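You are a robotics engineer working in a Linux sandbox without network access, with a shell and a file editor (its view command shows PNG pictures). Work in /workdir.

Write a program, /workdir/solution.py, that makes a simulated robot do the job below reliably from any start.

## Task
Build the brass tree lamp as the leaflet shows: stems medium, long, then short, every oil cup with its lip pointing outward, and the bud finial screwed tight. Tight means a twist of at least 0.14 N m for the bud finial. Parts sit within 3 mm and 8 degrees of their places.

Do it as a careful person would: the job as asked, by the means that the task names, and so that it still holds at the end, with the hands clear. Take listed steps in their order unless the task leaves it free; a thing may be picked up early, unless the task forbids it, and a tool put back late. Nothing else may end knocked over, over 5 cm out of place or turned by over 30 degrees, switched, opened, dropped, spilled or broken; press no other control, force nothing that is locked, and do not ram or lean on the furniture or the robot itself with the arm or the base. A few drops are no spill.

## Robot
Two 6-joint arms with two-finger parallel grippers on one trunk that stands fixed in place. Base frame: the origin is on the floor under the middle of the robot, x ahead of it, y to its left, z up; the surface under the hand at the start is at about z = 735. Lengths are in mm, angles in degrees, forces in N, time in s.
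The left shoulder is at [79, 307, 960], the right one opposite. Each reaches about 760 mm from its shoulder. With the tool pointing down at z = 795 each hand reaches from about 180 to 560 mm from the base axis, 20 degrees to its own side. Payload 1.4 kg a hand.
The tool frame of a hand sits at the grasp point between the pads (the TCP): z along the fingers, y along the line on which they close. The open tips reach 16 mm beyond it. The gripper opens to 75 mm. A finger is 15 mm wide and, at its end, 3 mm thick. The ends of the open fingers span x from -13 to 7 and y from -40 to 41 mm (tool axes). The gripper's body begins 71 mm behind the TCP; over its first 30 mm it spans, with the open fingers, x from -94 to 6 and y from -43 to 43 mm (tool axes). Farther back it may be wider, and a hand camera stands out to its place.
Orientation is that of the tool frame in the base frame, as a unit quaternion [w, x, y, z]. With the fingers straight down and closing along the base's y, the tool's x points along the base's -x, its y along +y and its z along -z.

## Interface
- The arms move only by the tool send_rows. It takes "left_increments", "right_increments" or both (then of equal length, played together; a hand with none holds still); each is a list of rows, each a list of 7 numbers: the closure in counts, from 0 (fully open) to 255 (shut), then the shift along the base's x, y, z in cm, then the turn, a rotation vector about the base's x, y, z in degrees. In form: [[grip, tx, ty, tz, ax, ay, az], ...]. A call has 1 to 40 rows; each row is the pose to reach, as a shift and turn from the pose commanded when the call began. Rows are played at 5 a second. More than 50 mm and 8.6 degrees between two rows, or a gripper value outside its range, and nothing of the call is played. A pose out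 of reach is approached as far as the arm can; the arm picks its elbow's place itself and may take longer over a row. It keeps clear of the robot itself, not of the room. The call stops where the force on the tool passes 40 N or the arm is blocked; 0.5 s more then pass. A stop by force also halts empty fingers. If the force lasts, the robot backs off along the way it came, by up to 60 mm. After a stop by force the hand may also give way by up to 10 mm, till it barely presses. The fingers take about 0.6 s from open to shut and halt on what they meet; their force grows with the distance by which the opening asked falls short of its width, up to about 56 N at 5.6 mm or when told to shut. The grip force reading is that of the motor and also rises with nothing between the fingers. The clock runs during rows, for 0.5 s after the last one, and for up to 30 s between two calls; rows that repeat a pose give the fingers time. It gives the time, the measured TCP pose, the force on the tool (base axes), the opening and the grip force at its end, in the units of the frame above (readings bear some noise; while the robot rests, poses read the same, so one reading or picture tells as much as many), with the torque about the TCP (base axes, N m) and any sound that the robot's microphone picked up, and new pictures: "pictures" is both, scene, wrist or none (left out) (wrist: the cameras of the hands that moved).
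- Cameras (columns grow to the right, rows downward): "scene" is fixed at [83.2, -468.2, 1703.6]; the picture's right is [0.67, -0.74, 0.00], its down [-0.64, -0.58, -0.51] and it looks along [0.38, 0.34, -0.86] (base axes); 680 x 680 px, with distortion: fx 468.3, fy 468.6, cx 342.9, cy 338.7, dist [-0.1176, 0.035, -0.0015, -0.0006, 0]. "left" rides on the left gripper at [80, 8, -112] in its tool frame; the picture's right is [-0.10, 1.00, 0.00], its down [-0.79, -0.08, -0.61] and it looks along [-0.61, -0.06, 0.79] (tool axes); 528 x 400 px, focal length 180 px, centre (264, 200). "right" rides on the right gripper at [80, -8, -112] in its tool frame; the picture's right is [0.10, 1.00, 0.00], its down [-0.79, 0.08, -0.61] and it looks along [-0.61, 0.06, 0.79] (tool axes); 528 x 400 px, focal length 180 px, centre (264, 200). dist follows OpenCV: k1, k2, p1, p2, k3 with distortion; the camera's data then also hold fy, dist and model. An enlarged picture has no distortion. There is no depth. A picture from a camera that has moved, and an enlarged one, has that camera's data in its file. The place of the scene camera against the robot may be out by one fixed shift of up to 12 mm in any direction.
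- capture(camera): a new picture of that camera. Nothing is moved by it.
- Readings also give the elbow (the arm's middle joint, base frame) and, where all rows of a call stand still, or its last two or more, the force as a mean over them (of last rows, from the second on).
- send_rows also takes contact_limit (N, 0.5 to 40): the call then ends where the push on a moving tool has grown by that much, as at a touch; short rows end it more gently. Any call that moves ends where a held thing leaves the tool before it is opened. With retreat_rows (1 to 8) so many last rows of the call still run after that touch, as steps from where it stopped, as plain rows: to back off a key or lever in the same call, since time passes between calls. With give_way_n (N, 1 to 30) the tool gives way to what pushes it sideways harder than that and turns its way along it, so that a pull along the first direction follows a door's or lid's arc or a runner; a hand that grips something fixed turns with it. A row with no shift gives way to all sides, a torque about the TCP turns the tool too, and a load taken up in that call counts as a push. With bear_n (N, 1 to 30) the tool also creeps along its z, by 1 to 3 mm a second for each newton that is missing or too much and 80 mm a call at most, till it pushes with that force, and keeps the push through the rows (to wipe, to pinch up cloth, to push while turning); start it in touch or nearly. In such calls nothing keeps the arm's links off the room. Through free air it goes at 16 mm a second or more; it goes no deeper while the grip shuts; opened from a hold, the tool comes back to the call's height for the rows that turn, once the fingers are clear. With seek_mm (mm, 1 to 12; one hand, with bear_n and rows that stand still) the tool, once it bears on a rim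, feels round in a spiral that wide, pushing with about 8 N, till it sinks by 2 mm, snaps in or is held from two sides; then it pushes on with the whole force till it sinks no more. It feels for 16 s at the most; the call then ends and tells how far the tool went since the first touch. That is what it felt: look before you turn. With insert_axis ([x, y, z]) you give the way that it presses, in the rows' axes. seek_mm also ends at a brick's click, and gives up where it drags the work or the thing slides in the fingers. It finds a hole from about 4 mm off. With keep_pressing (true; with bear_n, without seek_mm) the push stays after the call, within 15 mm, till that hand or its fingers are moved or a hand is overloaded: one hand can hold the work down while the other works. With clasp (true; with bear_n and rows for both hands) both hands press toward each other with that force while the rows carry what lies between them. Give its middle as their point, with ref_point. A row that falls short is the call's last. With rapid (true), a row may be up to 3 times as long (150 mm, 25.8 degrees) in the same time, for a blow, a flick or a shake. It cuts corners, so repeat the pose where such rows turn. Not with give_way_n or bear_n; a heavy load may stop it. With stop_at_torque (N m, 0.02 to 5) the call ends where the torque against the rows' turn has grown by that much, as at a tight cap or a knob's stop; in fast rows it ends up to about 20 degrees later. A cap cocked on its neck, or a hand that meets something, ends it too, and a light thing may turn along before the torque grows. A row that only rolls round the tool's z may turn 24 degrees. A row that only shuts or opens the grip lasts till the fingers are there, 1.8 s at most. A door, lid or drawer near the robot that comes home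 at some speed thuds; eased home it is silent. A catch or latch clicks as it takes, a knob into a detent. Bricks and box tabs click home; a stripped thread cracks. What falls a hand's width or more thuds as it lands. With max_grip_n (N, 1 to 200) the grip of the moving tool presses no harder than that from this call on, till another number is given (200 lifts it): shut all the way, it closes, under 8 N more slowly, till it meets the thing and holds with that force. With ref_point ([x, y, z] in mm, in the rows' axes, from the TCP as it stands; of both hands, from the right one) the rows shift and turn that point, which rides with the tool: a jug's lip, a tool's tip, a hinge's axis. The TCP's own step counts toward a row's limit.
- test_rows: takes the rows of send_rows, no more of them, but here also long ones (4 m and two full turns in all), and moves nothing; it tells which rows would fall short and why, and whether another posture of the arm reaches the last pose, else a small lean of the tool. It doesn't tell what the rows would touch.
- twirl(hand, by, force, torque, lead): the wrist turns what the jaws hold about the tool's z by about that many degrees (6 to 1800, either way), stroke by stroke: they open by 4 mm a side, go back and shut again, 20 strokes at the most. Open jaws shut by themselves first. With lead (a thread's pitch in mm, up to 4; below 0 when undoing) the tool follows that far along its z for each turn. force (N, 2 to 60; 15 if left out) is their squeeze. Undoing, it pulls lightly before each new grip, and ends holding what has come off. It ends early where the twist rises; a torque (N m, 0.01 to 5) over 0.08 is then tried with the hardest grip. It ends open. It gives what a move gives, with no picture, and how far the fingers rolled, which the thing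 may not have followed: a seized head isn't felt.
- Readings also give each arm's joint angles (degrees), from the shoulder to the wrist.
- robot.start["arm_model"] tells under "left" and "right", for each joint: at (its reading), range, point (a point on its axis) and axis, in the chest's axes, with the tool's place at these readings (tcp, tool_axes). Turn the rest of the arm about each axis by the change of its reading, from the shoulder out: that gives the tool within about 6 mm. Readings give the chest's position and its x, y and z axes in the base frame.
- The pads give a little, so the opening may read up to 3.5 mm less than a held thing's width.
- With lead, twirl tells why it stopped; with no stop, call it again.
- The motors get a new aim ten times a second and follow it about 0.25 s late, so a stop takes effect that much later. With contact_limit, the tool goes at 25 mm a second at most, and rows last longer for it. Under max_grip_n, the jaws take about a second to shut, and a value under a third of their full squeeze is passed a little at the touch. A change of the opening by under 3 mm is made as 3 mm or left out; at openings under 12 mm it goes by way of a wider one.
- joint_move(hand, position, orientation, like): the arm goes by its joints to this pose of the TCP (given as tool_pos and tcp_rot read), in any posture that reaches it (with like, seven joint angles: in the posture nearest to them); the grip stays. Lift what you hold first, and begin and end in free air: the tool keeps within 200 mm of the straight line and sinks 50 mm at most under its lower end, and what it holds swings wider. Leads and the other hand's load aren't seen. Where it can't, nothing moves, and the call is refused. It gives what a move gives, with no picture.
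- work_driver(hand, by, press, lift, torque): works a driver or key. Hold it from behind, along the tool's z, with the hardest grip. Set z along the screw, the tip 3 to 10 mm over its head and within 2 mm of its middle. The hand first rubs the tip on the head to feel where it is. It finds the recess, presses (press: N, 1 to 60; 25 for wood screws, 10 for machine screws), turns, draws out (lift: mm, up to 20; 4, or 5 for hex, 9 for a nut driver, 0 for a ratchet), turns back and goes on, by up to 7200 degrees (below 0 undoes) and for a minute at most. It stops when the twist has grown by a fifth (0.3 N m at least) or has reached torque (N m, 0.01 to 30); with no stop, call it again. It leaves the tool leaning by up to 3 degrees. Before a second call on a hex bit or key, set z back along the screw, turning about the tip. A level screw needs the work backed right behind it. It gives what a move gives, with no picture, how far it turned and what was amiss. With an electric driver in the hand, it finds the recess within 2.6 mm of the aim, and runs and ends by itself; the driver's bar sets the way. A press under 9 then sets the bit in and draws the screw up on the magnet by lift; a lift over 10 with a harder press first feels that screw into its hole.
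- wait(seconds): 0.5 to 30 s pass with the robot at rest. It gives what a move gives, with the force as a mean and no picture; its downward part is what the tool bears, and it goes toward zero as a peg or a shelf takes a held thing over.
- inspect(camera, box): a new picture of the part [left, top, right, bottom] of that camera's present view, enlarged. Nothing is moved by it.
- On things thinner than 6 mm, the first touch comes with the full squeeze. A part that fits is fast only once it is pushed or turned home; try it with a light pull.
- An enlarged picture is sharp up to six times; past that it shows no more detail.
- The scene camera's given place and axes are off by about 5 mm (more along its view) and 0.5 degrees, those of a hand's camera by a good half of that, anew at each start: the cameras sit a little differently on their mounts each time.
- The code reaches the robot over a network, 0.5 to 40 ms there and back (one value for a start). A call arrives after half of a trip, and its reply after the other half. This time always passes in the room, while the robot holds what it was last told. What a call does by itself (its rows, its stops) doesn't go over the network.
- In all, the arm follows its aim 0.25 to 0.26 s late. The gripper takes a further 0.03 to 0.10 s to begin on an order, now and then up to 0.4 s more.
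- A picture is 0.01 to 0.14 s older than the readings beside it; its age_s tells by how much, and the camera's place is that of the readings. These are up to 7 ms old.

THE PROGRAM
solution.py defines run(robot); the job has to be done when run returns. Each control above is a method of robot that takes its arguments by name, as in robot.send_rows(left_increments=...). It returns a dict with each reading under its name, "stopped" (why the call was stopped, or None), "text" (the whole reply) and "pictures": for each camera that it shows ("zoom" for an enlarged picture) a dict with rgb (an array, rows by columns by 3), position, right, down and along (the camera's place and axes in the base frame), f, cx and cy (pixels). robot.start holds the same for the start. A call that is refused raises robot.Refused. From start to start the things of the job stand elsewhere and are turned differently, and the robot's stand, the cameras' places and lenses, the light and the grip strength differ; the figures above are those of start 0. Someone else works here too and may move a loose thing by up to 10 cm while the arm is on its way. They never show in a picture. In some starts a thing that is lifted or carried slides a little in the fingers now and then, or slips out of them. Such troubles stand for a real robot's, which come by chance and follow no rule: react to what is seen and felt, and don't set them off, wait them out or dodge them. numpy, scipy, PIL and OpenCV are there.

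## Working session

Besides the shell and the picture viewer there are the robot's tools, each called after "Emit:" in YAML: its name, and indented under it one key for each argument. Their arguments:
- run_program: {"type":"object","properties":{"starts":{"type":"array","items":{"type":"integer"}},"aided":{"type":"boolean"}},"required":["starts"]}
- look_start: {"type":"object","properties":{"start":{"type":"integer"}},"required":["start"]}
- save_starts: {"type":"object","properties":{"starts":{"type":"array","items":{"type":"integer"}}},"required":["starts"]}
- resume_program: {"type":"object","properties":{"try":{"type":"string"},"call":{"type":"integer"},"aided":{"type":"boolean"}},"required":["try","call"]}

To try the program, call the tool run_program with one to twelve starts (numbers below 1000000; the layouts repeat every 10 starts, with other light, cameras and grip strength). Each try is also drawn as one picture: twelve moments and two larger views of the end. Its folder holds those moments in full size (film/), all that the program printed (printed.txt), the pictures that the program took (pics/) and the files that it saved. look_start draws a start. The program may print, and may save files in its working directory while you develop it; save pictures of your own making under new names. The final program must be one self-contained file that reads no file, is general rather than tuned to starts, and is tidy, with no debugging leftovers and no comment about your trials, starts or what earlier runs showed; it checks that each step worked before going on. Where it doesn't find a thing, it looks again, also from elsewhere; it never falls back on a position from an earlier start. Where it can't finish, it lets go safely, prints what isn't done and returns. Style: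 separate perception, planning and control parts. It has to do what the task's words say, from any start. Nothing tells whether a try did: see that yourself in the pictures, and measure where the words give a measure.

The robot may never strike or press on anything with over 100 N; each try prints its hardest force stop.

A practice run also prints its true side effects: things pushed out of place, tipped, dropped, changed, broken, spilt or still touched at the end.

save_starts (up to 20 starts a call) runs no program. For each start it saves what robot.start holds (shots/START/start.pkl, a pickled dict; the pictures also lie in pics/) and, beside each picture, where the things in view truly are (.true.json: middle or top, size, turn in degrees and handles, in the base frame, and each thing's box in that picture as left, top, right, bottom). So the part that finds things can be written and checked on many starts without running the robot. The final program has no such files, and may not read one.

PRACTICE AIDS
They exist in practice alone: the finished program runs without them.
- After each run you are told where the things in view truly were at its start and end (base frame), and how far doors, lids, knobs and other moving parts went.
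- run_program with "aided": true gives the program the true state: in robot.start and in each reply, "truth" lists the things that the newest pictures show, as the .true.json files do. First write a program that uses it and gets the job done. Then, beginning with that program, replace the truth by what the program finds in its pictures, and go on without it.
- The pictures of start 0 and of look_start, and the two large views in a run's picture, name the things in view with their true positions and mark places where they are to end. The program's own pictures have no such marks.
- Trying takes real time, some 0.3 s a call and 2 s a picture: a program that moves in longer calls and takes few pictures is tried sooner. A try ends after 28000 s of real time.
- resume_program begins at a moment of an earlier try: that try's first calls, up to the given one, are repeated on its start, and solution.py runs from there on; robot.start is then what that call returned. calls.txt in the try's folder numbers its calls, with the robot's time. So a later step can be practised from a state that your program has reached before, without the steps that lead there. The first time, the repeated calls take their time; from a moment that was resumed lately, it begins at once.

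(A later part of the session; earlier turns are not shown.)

Emit:
run_program:
  starts: [90,91,92,93,94,95]

```text
start 90: the program ran to its end; ended at 1206 s after 805 calls; force stops 0; side effects: none; picture: runs/025_start90/film.png
truly, at the start (base frame, mm): medium lamp stem middle [669.0, -376.0, 757.0], turned -153.0 degrees; four-armed crown middle [520.0, 140.0, 759.0], turned -90.0 degrees; brass oil cup middle [391.0, 344.0, 760.0], turned 2.0 degrees; brass oil cup middle [487.0, 366.0, 760.0], turned 100.0 degrees; brass oil cup middle [561.0, 360.0, 760.0], turned 110.0 degrees; brass oil cup middle [390.0, 212.0, 760.0], turned 175.0 degrees; long lamp stem middle [637.0, -515.0, 750.0], turned 88.0 degrees; three-armed crown middle [428.0, -476.0, 759.0], turned -12.0 degrees; brass oil cup middle [360.0, 303.0, 751.0], turned 46.0 degrees; brass oil cup middle [486.0, 275.0, 760.0], turned -110.0 degrees; brass oil cup middle [563.0, 272.0, 760.0], turned -30.0 degrees; short lamp stem middle [551.0, -473.0, 761.0], turned -163.0 degrees; bud finial middle [672.0, -294.0, 748.0], turned -57.0 degrees; lamp foot middle [478.0, -260.0, 863.0], turned -90.0 degrees; lamp work board middle [488.0, -330.0, 747.0], turned -90.0 degrees; green school t-shirt middle [423.0, 561.0, 769.0], its own corners (two of the hem, then the upper outer ends) [[436.0, 528.0, 745.0], [440.0, 554.0, 740.0], [508.0, 619.0, 740.0], [321.0, 534.0, 740.0]], the middle of its top edge [405.0, 605.0, 741.0], 22% lying open
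truly, at the end (base frame, mm): medium lamp stem middle [477.0, -260.0, 809.0], turned -159.0 degrees; four-armed crown middle [477.0, -260.0, 843.0], turned -179.0 degrees; brass oil cup middle [538.0, -258.0, 932.0], turned -1.0 degrees; brass oil cup middle [417.0, -321.0, 848.0], turned -133.0 degrees; brass oil cup middle [444.0, -207.0, 932.0], turned 120.0 degrees; brass oil cup middle [536.0, -197.0, 848.0], turned 47.0 degrees; long lamp stem middle [478.0, -260.0, 885.0], turned -90.0 degrees; three-armed crown middle [469.0, -248.0, 927.0], turned 33.0 degrees; brass oil cup middle [447.0, -314.0, 932.0], turned -120.0 degrees; brass oil cup middle [415.0, -200.0, 848.0], turned 137.0 degrees; brass oil cup middle [539.0, -319.0, 848.0], turned -46.0 degrees; short lamp stem middle [476.0, -260.0, 953.0], turned -112.0 degrees; bud finial middle [477.0, -260.0, 993.0], turned -51.0 degrees; green school t-shirt middle [423.0, 561.0, 769.0], its own corners (two of the hem, then the upper outer ends) [[436.0, 528.0, 745.0], [440.0, 554.0, 740.0], [508.0, 619.0, 740.0], [321.0, 534.0, 740.0]], the middle of its top edge [405.0, 605.0, 741.0], 22% lying open; washing basket middle [420.0, 555.0, 780.0], turned 0.0 degrees; lamp parts board middle [488.0, 230.0, 741.0], turned -90.0 degrees
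Setback in setting a cup on the three-armed crown: the oil cup slipped out of the fingers
The lamp is built and the finial is tight.

start 91: the program ran to its end; ended at 1362 s after 930 calls; force stops 1, the hardest at 40 N; side effects: none; picture: runs/025_start91/film.png
truly, at the start (base frame, mm): medium lamp stem middle [626.0, -260.0, 757.0], turned 176.0 degrees; four-armed crown middle [499.0, 242.0, 759.0], turned -90.0 degrees; brass oil cup middle [396.0, 462.0, 760.0], turned 60.0 degrees; brass oil cup middle [467.0, 468.0, 760.0], turned 100.0 degrees; brass oil cup middle [541.0, 463.0, 760.0], turned 110.0 degrees; brass oil cup middle [378.0, 207.0, 760.0], turned 30.0 degrees; long lamp stem middle [516.0, -315.0, 777.0], turned 2.0 degrees; three-armed crown middle [405.0, -378.0, 759.0], turned -77.0 degrees; brass oil cup middle [381.0, 315.0, 760.0], turned 158.0 degrees; brass oil cup middle [378.0, 381.0, 760.0], turned 0.0 degrees; brass oil cup middle [542.0, 374.0, 760.0], turned -30.0 degrees; short lamp stem middle [558.0, -461.0, 751.0], turned -176.0 degrees; bud finial middle [588.0, -143.0, 760.0], turned -126.0 degrees; washing basket middle [420.0, 655.0, 780.0], turned 0.0 degrees; green school t-shirt middle [423.0, 661.0, 769.0], its own corners (two of the hem, then the upper outer ends) [[436.0, 628.0, 745.0], [440.0, 654.0, 740.0], [508.0, 719.0, 740.0], [321.0, 634.0, 740.0]], the middle of its top edge [405.0, 705.0, 741.0], 22% lying open; lamp parts board middle [467.0, 332.0, 741.0], turned -90.0 degrees
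truly, at the end (base frame, mm): medium lamp stem middle [478.0, -160.0, 809.0], turned 174.0 degrees; four-armed crown middle [478.0, -160.0, 843.0], turned -90.0 degrees; brass oil cup middle [418.0, -220.0, 848.0], turned -135.0 degrees; brass oil cup middle [540.0, -160.0, 932.0], turned -1.0 degrees; brass oil cup middle [447.0, -107.0, 932.0], turned 119.0 degrees; brass oil cup middle [447.0, -215.0, 932.0], turned -120.0 degrees; long lamp stem middle [478.0, -160.0, 885.0], turned 21.0 degrees; three-armed crown middle [471.0, -148.0, 927.0], turned 30.0 degrees; brass oil cup middle [539.0, -101.0, 848.0], turned 45.0 degrees; brass oil cup middle [538.0, -221.0, 848.0], turned -46.0 degrees; brass oil cup middle [418.0, -100.0, 848.0], turned 134.0 degrees; short lamp stem middle [479.0, -160.0, 953.0], turned 107.0 degrees; bud finial middle [478.0, -160.0, 993.0], turned 53.0 degrees; lamp parts board middle [467.0, 332.0, 741.0], turned -90.0 degrees; leaflet middle [662.0, 307.0, 882.0], turned -90.0 degrees; lamp work board middle [488.0, -230.0, 747.0], turned -90.0 degrees
Setback in fitting the medium stem: the medium stem is not under the hand
Setback in fitting the four-armed crown: the four-armed crown needs another grasp
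Setback in setting a cup on the four-armed crown: the oil cup slipped out of the fingers
Setback in setting a cup on the three-armed crown: the oil cup needs another grasp
Setback in setting a cup on the three-armed crown: the oil cup needs another grasp
Setback in setting a cup on the three-armed crown: the fingers met something on the way to the oil cup
The lamp is built and the finial is tight.

start 92: the program ran to its end; ended at 1248 s after 846 calls; force stops 0; side effects: none; picture: runs/025_start92/film.png
truly, at the start (base frame, mm): medium lamp stem middle [627.0, -308.0, 757.0], turned -52.0 degrees; four-armed crown middle [520.0, 90.0, 759.0], turned -90.0 degrees; brass oil cup middle [356.0, 339.0, 747.0], turned 55.0 degrees; brass oil cup middle [445.0, 304.0, 760.0], turned 176.0 degrees; brass oil cup middle [561.0, 310.0, 760.0], turned 110.0 degrees; brass oil cup middle [390.0, 46.0, 760.0], turned -81.0 degrees; long lamp stem middle [493.0, -492.0, 777.0], turned -43.0 degrees; three-armed crown middle [369.0, -536.0, 759.0], turned 159.0 degrees; brass oil cup middle [414.0, 219.0, 760.0], turned -80.0 degrees; brass oil cup middle [486.0, 225.0, 760.0], turned -110.0 degrees; brass oil cup middle [563.0, 222.0, 760.0], turned -30.0 degrees; short lamp stem middle [641.0, -552.0, 751.0], turned -99.0 degrees; bud finial middle [668.0, -220.0, 748.0], turned -67.0 degrees; green school t-shirt middle [423.0, 511.0, 769.0], its own corners (two of the hem, then the upper outer ends) [[436.0, 478.0, 745.0], [440.0, 504.0, 740.0], [508.0, 569.0, 740.0], [321.0, 484.0, 740.0]], the middle of its top edge [405.0, 555.0, 741.0], 22% lying open; washing basket middle [420.0, 505.0, 780.0], turned 0.0 degrees; lamp foot middle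 [478.0, -310.0, 863.0], turned -90.0 degrees
truly, at the end (base frame, mm): medium lamp stem middle [477.0, -310.0, 809.0], turned -7.0 degrees; four-armed crown middle [477.0, -310.0, 843.0], turned -179.0 degrees; brass oil cup middle [446.0, -255.0, 932.0], turned 119.0 degrees; brass oil cup middle [538.0, -310.0, 932.0], turned -1.0 degrees; brass oil cup middle [444.0, -364.0, 932.0], turned -121.0 degrees; brass oil cup middle [538.0, -369.0, 848.0], turned -44.0 degrees; long lamp stem middle [477.0, -310.0, 885.0], turned -93.0 degrees; three-armed crown middle [469.0, -322.0, 927.0], turned 149.0 degrees; brass oil cup middle [417.0, -371.0, 848.0], turned -133.0 degrees; brass oil cup middle [415.0, -251.0, 848.0], turned 136.0 degrees; brass oil cup middle [536.0, -247.0, 848.0], turned 46.0 degrees; short lamp stem middle [477.0, -309.0, 953.0], turned -111.0 degrees; bud finial middle [477.0, -310.0, 993.0], turned -54.0 degrees; green school t-shirt middle [423.0, 511.0, 769.0], its own corners (two of the hem, then the upper outer ends) [[436.0, 478.0, 745.0], [440.0, 504.0, 740.0], [508.0, 569.0, 740.0], [321.0, 484.0, 740.0]], the middle of its top edge [405.0, 555.0, 741.0], 22% lying open; washing basket middle [420.0, 505.0, 780.0], turned 0.0 degrees; lamp foot middle [477.0, -310.0, 863.0], turned -90.0 degrees
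Setback in setting a cup on the four-armed crown: the oil cup is not under the hand
Setback in setting a cup on the three-armed crown: the oil cup is not where it was
Setback in setting a cup on the three-armed crown: the oil cup is not where it was
Setback in fitting the bud finial: the bud finial does not go into its place
The lamp is built and the finial is tight.

start 93: the program ran to its end; ended at 1127 s after 741 calls; force stops 0; side effects: none; picture: runs/025_start93/film.png
truly, at the start (base frame, mm): medium lamp stem middle [622.0, -316.0, 757.0], turned 39.0 degrees; four-armed crown middle [520.0, 90.0, 759.0], turned -90.0 degrees; brass oil cup middle [370.0, 315.0, 760.0], turned -172.0 degrees; brass oil cup middle [455.0, 308.0, 760.0], turned 136.0 degrees; brass oil cup middle [561.0, 310.0, 760.0], turned 110.0 degrees; brass oil cup middle [389.0, 61.0, 760.0], turned 163.0 degrees; long lamp stem middle [592.0, -483.0, 777.0], turned 171.0 degrees; three-armed crown middle [461.0, -531.0, 759.0], turned -69.0 degrees; brass oil cup middle [349.0, 203.0, 747.0], turned -76.0 degrees; brass oil cup middle [469.0, 209.0, 760.0], turned 148.0 degrees; brass oil cup middle [563.0, 222.0, 760.0], turned -30.0 degrees; short lamp stem middle [573.0, -540.0, 761.0], turned -90.0 degrees; bud finial middle [573.0, -220.0, 773.0], turned -90.0 degrees; green school t-shirt middle [423.0, 511.0, 769.0], its own corners (two of the hem, then the upper outer ends) [[436.0, 478.0, 745.0], [440.0, 504.0, 740.0], [508.0, 569.0, 740.0], [321.0, 484.0, 740.0]], the middle of its top edge [405.0, 555.0, 741.0], 22% lying open; washing basket middle [420.0, 505.0, 780.0], turned 0.0 degrees; lamp foot middle [478.0, -310.0, 863.0], turned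 -90.0 degrees
truly, at the end (base frame, mm): medium lamp stem middle [478.0, -311.0, 809.0], turned 102.0 degrees; four-armed crown middle [479.0, -311.0, 843.0], turned 180.0 degrees; brass oil cup middle [448.0, -257.0, 932.0], turned 120.0 degrees; brass oil cup middle [418.0, -371.0, 848.0], turned -135.0 degrees; brass oil cup middle [446.0, -365.0, 932.0], turned -121.0 degrees; brass oil cup middle [538.0, -371.0, 848.0], turned -47.0 degrees; long lamp stem middle [479.0, -311.0, 885.0], turned -165.0 degrees; three-armed crown middle [493.0, -311.0, 927.0], turned -91.0 degrees; brass oil cup middle [540.0, -312.0, 932.0], turned -2.0 degrees; brass oil cup middle [539.0, -250.0, 848.0], turned 46.0 degrees; brass oil cup middle [419.0, -251.0, 848.0], turned 134.0 degrees; short lamp stem middle [479.0, -311.0, 953.0], turned -56.0 degrees; bud finial middle [479.0, -311.0, 993.0], turned 51.0 degrees; green school t-shirt middle [423.0, 512.0, 769.0], its own corners (two of the hem, then the upper outer ends) [[436.0, 478.0, 745.0], [439.0, 505.0, 740.0], [508.0, 570.0, 740.0], [321.0, 485.0, 740.0]], the middle of its top edge [405.0, 556.0, 741.0], 22% lying open; washing basket middle [420.0, 506.0, 780.0], turned 0.0 degrees; lamp foot middle [479.0, -311.0, 863.0], turned -90.0 degrees
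Setback in setting a cup on the three-armed crown: the oil cup slipped out of the fingers
The lamp is built and the finial is tight.

start 94: the program ran to its end; ended at 1173 s after 792 calls; force stops 0; side effects: none; picture: runs/025_start94/film.png
truly, at the start (base frame, mm): medium lamp stem middle [637.0, -380.0, 757.0], turned -36.0 degrees; four-armed crown middle [452.0, 62.0, 759.0], turned 97.0 degrees; brass oil cup middle [352.0, 372.0, 747.0], turned -95.0 degrees; brass oil cup middle [487.0, 366.0, 760.0], turned 100.0 degrees; brass oil cup middle [561.0, 360.0, 760.0], turned 110.0 degrees; brass oil cup middle [380.0, 196.0, 760.0], turned 120.0 degrees; long lamp stem middle [560.0, -467.0, 777.0], turned 139.0 degrees; three-armed crown middle [407.0, -448.0, 759.0], turned -179.0 degrees; brass oil cup middle [343.0, 275.0, 747.0], turned 168.0 degrees; brass oil cup middle [486.0, 275.0, 760.0], turned -110.0 degrees; brass oil cup middle [563.0, 272.0, 760.0], turned -30.0 degrees; short lamp stem middle [547.0, -548.0, 751.0], turned 167.0 degrees; bud finial middle [625.0, -298.0, 748.0], turned 122.0 degrees; green school t-shirt middle [423.0, 561.0, 769.0], its own corners (two of the hem, then the upper outer ends) [[436.0, 528.0, 745.0], [440.0, 554.0, 740.0], [508.0, 619.0, 740.0], [321.0, 534.0, 740.0]], the middle of its top edge [405.0, 605.0, 741.0], 22% lying open; washing basket middle [420.0, 555.0, 780.0], turned 0.0 degrees; lamp foot middle [478.0, -260.0, 863.0], turned -90.0 degrees
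truly, at the end (base frame, mm): medium lamp stem middle [477.0, -260.0, 809.0], turned -42.0 degrees; four-armed crown middle [477.0, -260.0, 843.0], turned 90.0 degrees; brass oil cup middle [445.0, -314.0, 932.0], turned -120.0 degrees; brass oil cup middle [418.0, -321.0, 848.0], turned -135.0 degrees; brass oil cup middle [446.0, -207.0, 932.0], turned 119.0 degrees; brass oil cup middle [537.0, -199.0, 848.0], turned 45.0 degrees; long lamp stem middle [477.0, -260.0, 885.0], turned -171.0 degrees; three-armed crown middle [491.0, -260.0, 927.0], turned -90.0 degrees; brass oil cup middle [540.0, -261.0, 932.0], turned 0.0 degrees; brass oil cup middle [417.0, -201.0, 848.0], turned 135.0 degrees; brass oil cup middle [538.0, -320.0, 848.0], turned -49.0 degrees; short lamp stem middle [477.0, -260.0, 953.0], turned 151.0 degrees; bud finial middle [478.0, -260.0, 993.0], turned -23.0 degrees; green school t-shirt middle [423.0, 561.0, 769.0], its own corners (two of the hem, then the upper outer ends) [[436.0, 528.0, 745.0], [440.0, 554.0, 740.0], [508.0, 619.0, 740.0], [321.0, 534.0, 740.0]], the middle of its top edge [405.0, 605.0, 741.0], 22% lying open; washing basket middle [420.0, 555.0, 780.0], turned 0.0 degrees; lamp foot middle [478.0, -260.0, 863.0], turned -90.0 degrees
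Setback in setting a cup on the three-armed crown: the oil cup needs another grasp
Setback in setting a cup on the three-armed crown: the oil cup is not under the hand
The lamp is built and the finial is tight.

start 95: the program ran to its end; ended at 1146 s after 766 calls; force stops 0; side effects: none; picture: runs/025_start95/film.png
truly, at the start (base frame, mm): medium lamp stem middle [624.0, -253.0, 757.0], turned 11.0 degrees; four-armed crown middle [520.0, 190.0, 759.0], turned -90.0 degrees; brass oil cup middle [416.0, 410.0, 760.0], turned 60.0 degrees; brass oil cup middle [487.0, 416.0, 760.0], turned 100.0 degrees; brass oil cup middle [561.0, 410.0, 760.0], turned 110.0 degrees; brass oil cup middle [385.0, 154.0, 760.0], turned 43.0 degrees; long lamp stem middle [343.0, -342.0, 750.0], turned -89.0 degrees; three-armed crown middle [482.0, -438.0, 759.0], turned 121.0 degrees; brass oil cup middle [352.0, 319.0, 747.0], turned -95.0 degrees; brass oil cup middle [459.0, 307.0, 760.0], turned 160.0 degrees; brass oil cup middle [563.0, 322.0, 760.0], turned -30.0 degrees; short lamp stem middle [640.0, -457.0, 751.0], turned -78.0 degrees; bud finial middle [586.0, -154.0, 760.0], turned 170.0 degrees; lamp foot middle [478.0, -210.0, 863.0], turned -90.0 degrees; green school t-shirt middle [423.0, 611.0, 769.0], its own corners (two of the hem, then the upper outer ends) [[436.0, 578.0, 745.0], [440.0, 604.0, 740.0], [508.0, 669.0, 740.0], [321.0, 584.0, 740.0]], the middle of its top edge [405.0, 655.0, 741.0], 22% lying open; washing basket middle [420.0, 605.0, 780.0], turned 0.0 degrees
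truly, at the end (base frame, mm): medium lamp stem middle [476.0, -211.0, 809.0], turned -34.0 degrees; four-armed crown middle [477.0, -211.0, 843.0], turned -90.0 degrees; brass oil cup middle [537.0, -211.0, 932.0], turned 1.0 degrees; brass oil cup middle [416.0, -273.0, 848.0], turned -134.0 degrees; brass oil cup middle [444.0, -263.0, 932.0], turned -120.0 degrees; brass oil cup middle [537.0, -149.0, 848.0], turned 47.0 degrees; long lamp stem middle [476.0, -211.0, 885.0], turned -91.0 degrees; three-armed crown middle [469.0, -223.0, 927.0], turned 150.0 degrees; brass oil cup middle [445.0, -156.0, 932.0], turned 119.0 degrees; brass oil cup middle [538.0, -271.0, 848.0], turned -46.0 degrees; brass oil cup middle [416.0, -152.0, 848.0], turned 135.0 degrees; short lamp stem middle [476.0, -211.0, 953.0], turned 164.0 degrees; bud finial middle [477.0, -211.0, 993.0], turned -42.0 degrees; lamp parts board middle [488.0, 280.0, 741.0], turned -90.0 degrees; green school t-shirt middle [423.0, 611.0, 769.0], its own corners (two of the hem, then the upper outer ends) [[436.0, 578.0, 745.0], [440.0, 604.0, 740.0], [508.0, 669.0, 740.0], [321.0, 584.0, 740.0]], the middle of its top edge [405.0, 655.0, 741.0], 22% lying open; washing basket middle [420.0, 605.0, 780.0], turned 0.0 degrees
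Setback in fitting the four-armed crown: the four-armed crown needs another grasp
Setback in setting a cup on the four-armed crown: the oil cup is not under the hand
The lamp is built and the finial is tight.
```

View /workdir/runs/025_start91/film.png

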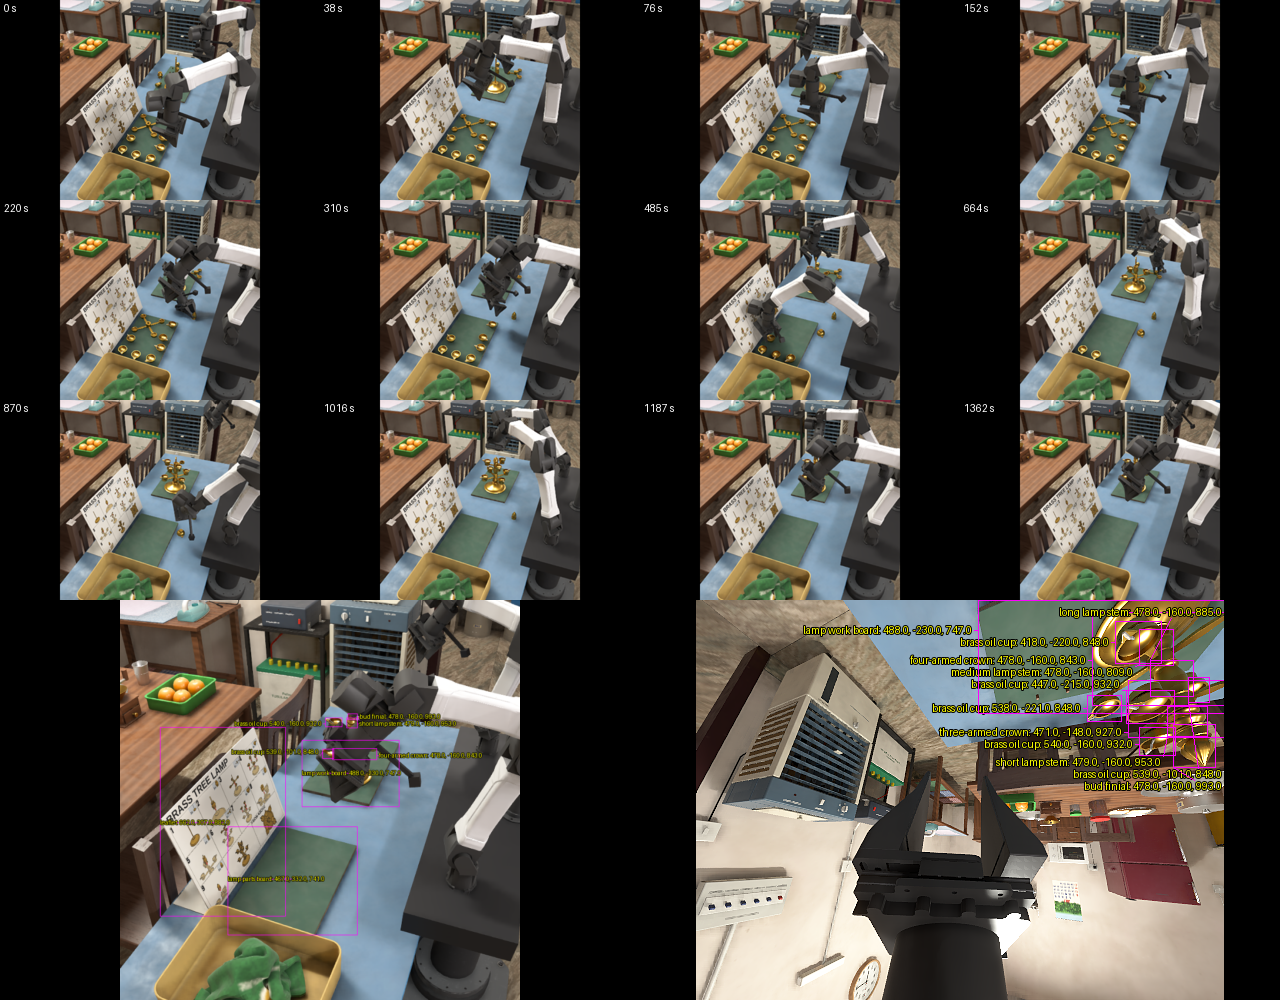

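```bash
cd /workdir && ls runs/025_start91 && ls runs/025_start91/pics | wc -l && grep -n -i -E "stop|force" runs/025_start91/calls.txt | head -30; head -5 runs/025_start91/calls.txt | cut -c1-300
```

```text
calls.txt
film
film.png
pics
printed.txt
solution.py
720
1 3.0 s send_rows
2 3.0 s inspect
3 5.8 s send_rows
4 5.8 s inspect
5 8.2 s send_rows
```

```bash
cd /workdir && ls runs/025_start91/pics | grep png | tr '\n' ' ' | cut -c1-6000; echo; awk '$2>700 && $2<960' runs/025_start91/calls.txt | awk '{printf "%s:%s:%s ", $1,$2,substr($4,1,4)}'; cat runs/025_start91/pics/$(ls runs/025_start91/pics | grep json | sed -n 200p)
```

```text
000_left.png 000_right.png 000_scene.png 002_zoom.png 005_zoom.png 007_right.png 010_right.png 012_right.png 015_right.png 017_right.png 020_right.png 022_right.png 025_right.png 026_zoom.png 029_right.png 032_left.png 034_left.png 037_left.png 039_left.png 043_left.png 046_left.png 048_left.png 049_zoom.png 051_left.png 052_zoom.png 055_left.png 056_zoom.png 058_right.png 059_zoom.png 062_right.png 063_zoom.png 065_right.png 066_zoom.png 068_right.png 069_zoom.png 072_right.png 073_zoom.png 076_right.png 077_zoom.png 079_zoom.png 083_right.png 084_zoom.png 086_right.png 087_zoom.png 090_right.png 091_zoom.png 093_right.png 094_zoom.png 097_right.png 098_zoom.png 100_zoom.png 106_zoom.png 108_right.png 111_zoom.png 118_zoom.png 120_right.png 121_zoom.png 123_zoom.png 129_zoom.png 131_zoom.png 135_zoom.png 136_zoom.png 138_zoom.png 139_zoom.png 141_zoom.png 142_zoom.png 151_zoom.png 152_zoom.png 155_right.png 156_zoom.png 158_zoom.png 163_zoom.png 167_right.png 170_zoom.png 177_zoom.png 179_right.png 180_zoom.png 184_left.png 185_zoom.png 187_zoom.png 192_zoom.png 195_left.png 198_zoom.png 205_zoom.png 209_right.png 210_zoom.png 212_zoom.png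 218_zoom.png 220_zoom.png 223_zoom.png 224_zoom.png 226_zoom.png 227_zoom.png 237_zoom.png 238_zoom.png 242_right.png 243_zoom.png 245_zoom.png 254_left.png 255_zoom.png 257_left.png 258_zoom.png 260_left.png 261_zoom.png 263_left.png 264_zoom.png 267_left.png 268_zoom.png 270_zoom.png 275_zoom.png 277_left.png 280_zoom.png 287_zoom.png 290_right.png 291_zoom.png 293_zoom.png 299_zoom.png 301_zoom.png 304_zoom.png 305_zoom.png 307_zoom.png 308_zoom.png 310_zoom.png 311_zoom.png 317_zoom.png 318_zoom.png 321_left.png 322_zoom.png 324_zoom.png 329_zoom.png 332_left.png 335_zoom.png 342_zoom.png 345_right.png 346_zoom.png 348_zoom.png 353_zoom.png 356_zoom.png 359_zoom.png 360_zoom.png 362_zoom.png 363_zoom.png 369_zoom.png 370_zoom.png 372_left.png 373_zoom.png 375_zoom.png 381_zoom.png 384_left.png 387_zoom.png 393_zoom.png 397_right.png 398_zoom.png 400_zoom.png 405_zoom.png 407_zoom.png 410_zoom.png 411_zoom.png 413_zoom.png 414_zoom.png 421_zoom.png 422_zoom.png 424_left.png 425_zoom.png 427_zoom.png 432_zoom.png 436_left.png 439_zoom.png 445_zoom.png 448_right.png 449_zoom.png 451_zoom.png 456_zoom.png 459_zoom.png 462_zoom.png 463_zoom.png 465_zoom.png 466_zoom.png 468_zoom.png 469_zoom.png 475_zoom.png 476_zoom.png 478_right.png 479_zoom.png 481_zoom.png 486_zoom.png 490_zoom.png 493_zoom.png 494_zoom.png 496_zoom.png 497_zoom.png 506_zoom.png 507_zoom.png 509_right.png 510_zoom.png 512_zoom.png 518_zoom.png 520_zoom.png 523_zoom.png 524_zoom.png 526_zoom.png 527_zoom.png 536_zoom.png 537_zoom.png 539_left.png 540_zoom.png 542_zoom.png 548_zoom.png 551_left.png 554_zoom.png 560_zoom.png 563_right.png 564_zoom.png 566_zoom.png 572_zoom.png 574_zoom.png 577_zoom.png 578_zoom.png 580_zoom.png 581_zoom.png 583_zoom.png 584_zoom.png 590_zoom.png 591_zoom.png 593_left.png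 594_zoom.png 596_zoom.png 601_zoom.png 605_left.png 608_zoom.png 614_zoom.png 617_right.png 618_zoom.png 620_zoom.png 625_zoom.png 627_zoom.png 630_zoom.png 631_zoom.png 634_zoom.png 635_zoom.png 637_zoom.png 638_zoom.png 640_zoom.png 641_zoom.png 643_zoom.png 644_zoom.png 646_zoom.png 647_zoom.png 653_zoom.png 654_zoom.png 657_right.png 658_zoom.png 661_left.png 662_zoom.png 664_left.png 665_zoom.png 667_zoom.png 673_left.png 674_zoom.png 676_zoom.png 681_zoom.png 683_left.png 686_zoom.png 693_left.png 694_zoom.png 696_left.png 697_zoom.png 699_left.png 700_zoom.png 702_left.png 703_zoom.png 705_left.png 706_zoom.png 708_left.png 709_zoom.png 711_left.png 712_zoom.png 714_right.png 715_zoom.png 718_right.png 719_zoom.png 721_right.png 722_zoom.png 724_right.png 725_zoom.png 727_right.png 728_zoom.png 731_right.png 732_zoom.png 734_zoom.png 739_zoom.png 741_zoom.png 744_zoom.png 745_zoom.png 747_zoom.png 748_zoom.png 755_zoom.png 756_zoom.png 758_right.png 759_zoom.png 761_zoom.png 766_zoom.png 769_zoom.png 772_zoom.png 773_zoom.png 775_zoom.png 776_zoom.png 784_zoom.png 785_zoom.png 787_right.png 788_zoom.png 790_right.png 791_zoom.png 794_right.png 795_zoom.png 797_right.png 798_zoom.png 800_right.png 801_zoom.png 803_right.png 804_zoom.png 806_right.png 807_zoom.png 809_right.png 810_zoom.png 812_right.png 813_zoom.png 815_right.png 816_zoom.png 819_right.png 820_zoom.png 822_right.png 823_zoom.png 825_right.png 826_zoom.png 828_right.png 829_zoom.png 831_right.png 832_zoom.png 834_right.png 835_zoom.png 838_right.png 839_zoom.png 841_right.png 842_zoom.png 844_right.png 845_zoom.png 847_right.png 848_zoom.png 850_right.png 851_zoom.png 853_zoom.png 858_zoom.png 860_zoom.png 863_zoom.png 864_zoom.png 866_zoom.png 867_zoom.png 877_zoom.png 880_zoom.png 

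502:700.9:send 503:701.0:insp 504:705.0:send 505:710.6:send 506:710.6:capt 507:712.0:send 508:713.2:send 509:713.2:insp 510:715.2:send 511:716.3:send 512:717.2:send 513:718.3:send 514:720.3:send 515:720.3:insp 516:725.0:send 517:728.5:send 518:728.5:capt 519:728.6:insp 520:730.3:send 521:730.3:insp 522:731.3:send 523:733.7:send 524:735.8:send 525:737.7:send 526:737.8:insp 527:743.7:send 528:743.7:insp 529:745.0:send 530:748.5:send 531:748.5:insp 532:748.6:insp 533:750.1:send 534:750.2:insp 535:750.2:insp 536:751.4:send 537:751.4:insp 538:751.5:insp 539:752.6:send 540:754.1:send 541:755.1:send 542:756.2:send 543:757.8:send 544:757.8:insp 545:758.0:insp 546:764.1:send 547:764.1:capt 548:764.2:insp 549:765.7:send 550:765.8:insp 551:766.8:send 552:769.2:send 553:771.1:send 554:772.8:send 555:772.9:insp 556:776.5:send 557:783.1:send 558:783.1:capt 559:785.0:send 560:786.1:send 561:786.1:insp 562:787.8:send 563:789.1:send 564:790.0:send 565:791.1:send 566:793.1:send 567:793.1:insp 568:797.5:send 569:802.5:send 570:802.5:capt 571:802.6:insp 572:804.2:send 573:804.2:insp 574:805.2:send 575:807.6:send 576:809.5:send 577:811.5:send 578:811.5:insp 579:817.6:send 580:817.6:insp 581:819.5:send 582:823.7:send 583:823.8:insp 584:823.8:insp 585:825.4:send 586:825.4:insp 587:825.5:insp 588:826.7:send 589:826.7:insp 590:826.8:insp 591:827.9:send 592:828.0:insp 593:828.0:insp 594:829.2:send 595:829.2:insp 596:829.3:insp 597:830.4:send 598:830.5:insp 599:830.5:insp 600:831.7:send 601:833.2:send 602:834.2:send 603:835.3:send 604:836.8:send 605:836.9:insp 606:837.0:insp 607:842.4:send 608:847.2:send 609:847.2:capt 610:847.3:insp 611:854.1:send 612:857.7:send 613:857.7:capt 614:857.8:insp 615:861.0:send 616:861.0:capt 617:861.0:insp 618:862.8:send 619:862.8:insp 620:863.7:send 621:866.3:send 622:868.2:send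 623:870.2:send 624:870.2:capt 625:870.3:insp 626:872.1:send 627:872.2:insp 628:873.3:send 629:875.9:send 630:877.8:send 631:879.7:send 632:879.8:insp 633:883.6:send 634:883.6:capt 635:885.0:send 636:886.1:send 637:886.2:insp 638:887.2:send 639:888.6:send 640:889.5:send 641:890.6:send 642:892.4:send 643:895.3:send 644:895.4:capt 645:895.4:insp 646:897.4:send 647:897.4:capt 648:897.5:insp 649:901.4:send 650:901.5:capt 651:901.5:insp 652:903.3:send 653:903.4:capt 654:903.4:insp 655:907.5:send 656:907.5:capt 657:907.6:insp 658:909.4:send 659:909.4:capt 660:909.5:insp 661:911.2:send 662:911.2:capt 663:911.3:insp 664:913.9:send 665:913.9:capt 666:914.0:insp 667:916.4:send 668:916.4:capt 669:916.5:insp 670:919.1:send 671:919.1:capt 672:919.2:insp 673:920.8:send 674:920.8:capt 675:920.9:insp 676:924.7:send 677:924.7:capt 678:924.8:insp 679:932.7:send 680:938.3:send 681:938.4:capt 682:938.4:insp 683:940.0:send 684:940.0:insp 685:941.0:send 686:943.3:send 687:945.1:send 688:946.8:send 689:946.8:insp 690:952.6:send 691:952.6:insp 692:954.7:send 693:958.7:send 694:958.7:insp 695:958.8:insp {"position": [308.2, 78.3, 1155.4], "right": [0.8429, 0.2715, 0.4645], "down": [-0.3723, -0.3292, 0.8678], "along": [0.3885, -0.9043, -0.1764], "f": 719.4, "cx": 232.0, "cy": 584.0, "age_s": 0.02}
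```

```bash
cd /workdir && python3 - <<'E'
import cv2, numpy as np
names='657_right 658_zoom 661_left 662_zoom 664_left 665_zoom 667_zoom 673_left 674_zoom 676_zoom 681_zoom 683_left'.split()
ims=[]
for n in names:
    im=cv2.imread(f'runs/025_start91/pics/{n}.png'); im=cv2.resize(im,(400,303)); cv2.putText(im,n,(5,20),0,0.6,(0,0,255),2); ims.append(im)
cv2.imwrite('/tmp/m.png',np.vstack([np.hstack(ims[i:i+4]) for i in range(0,12,4)]))
E
```

```text
(no output)
```

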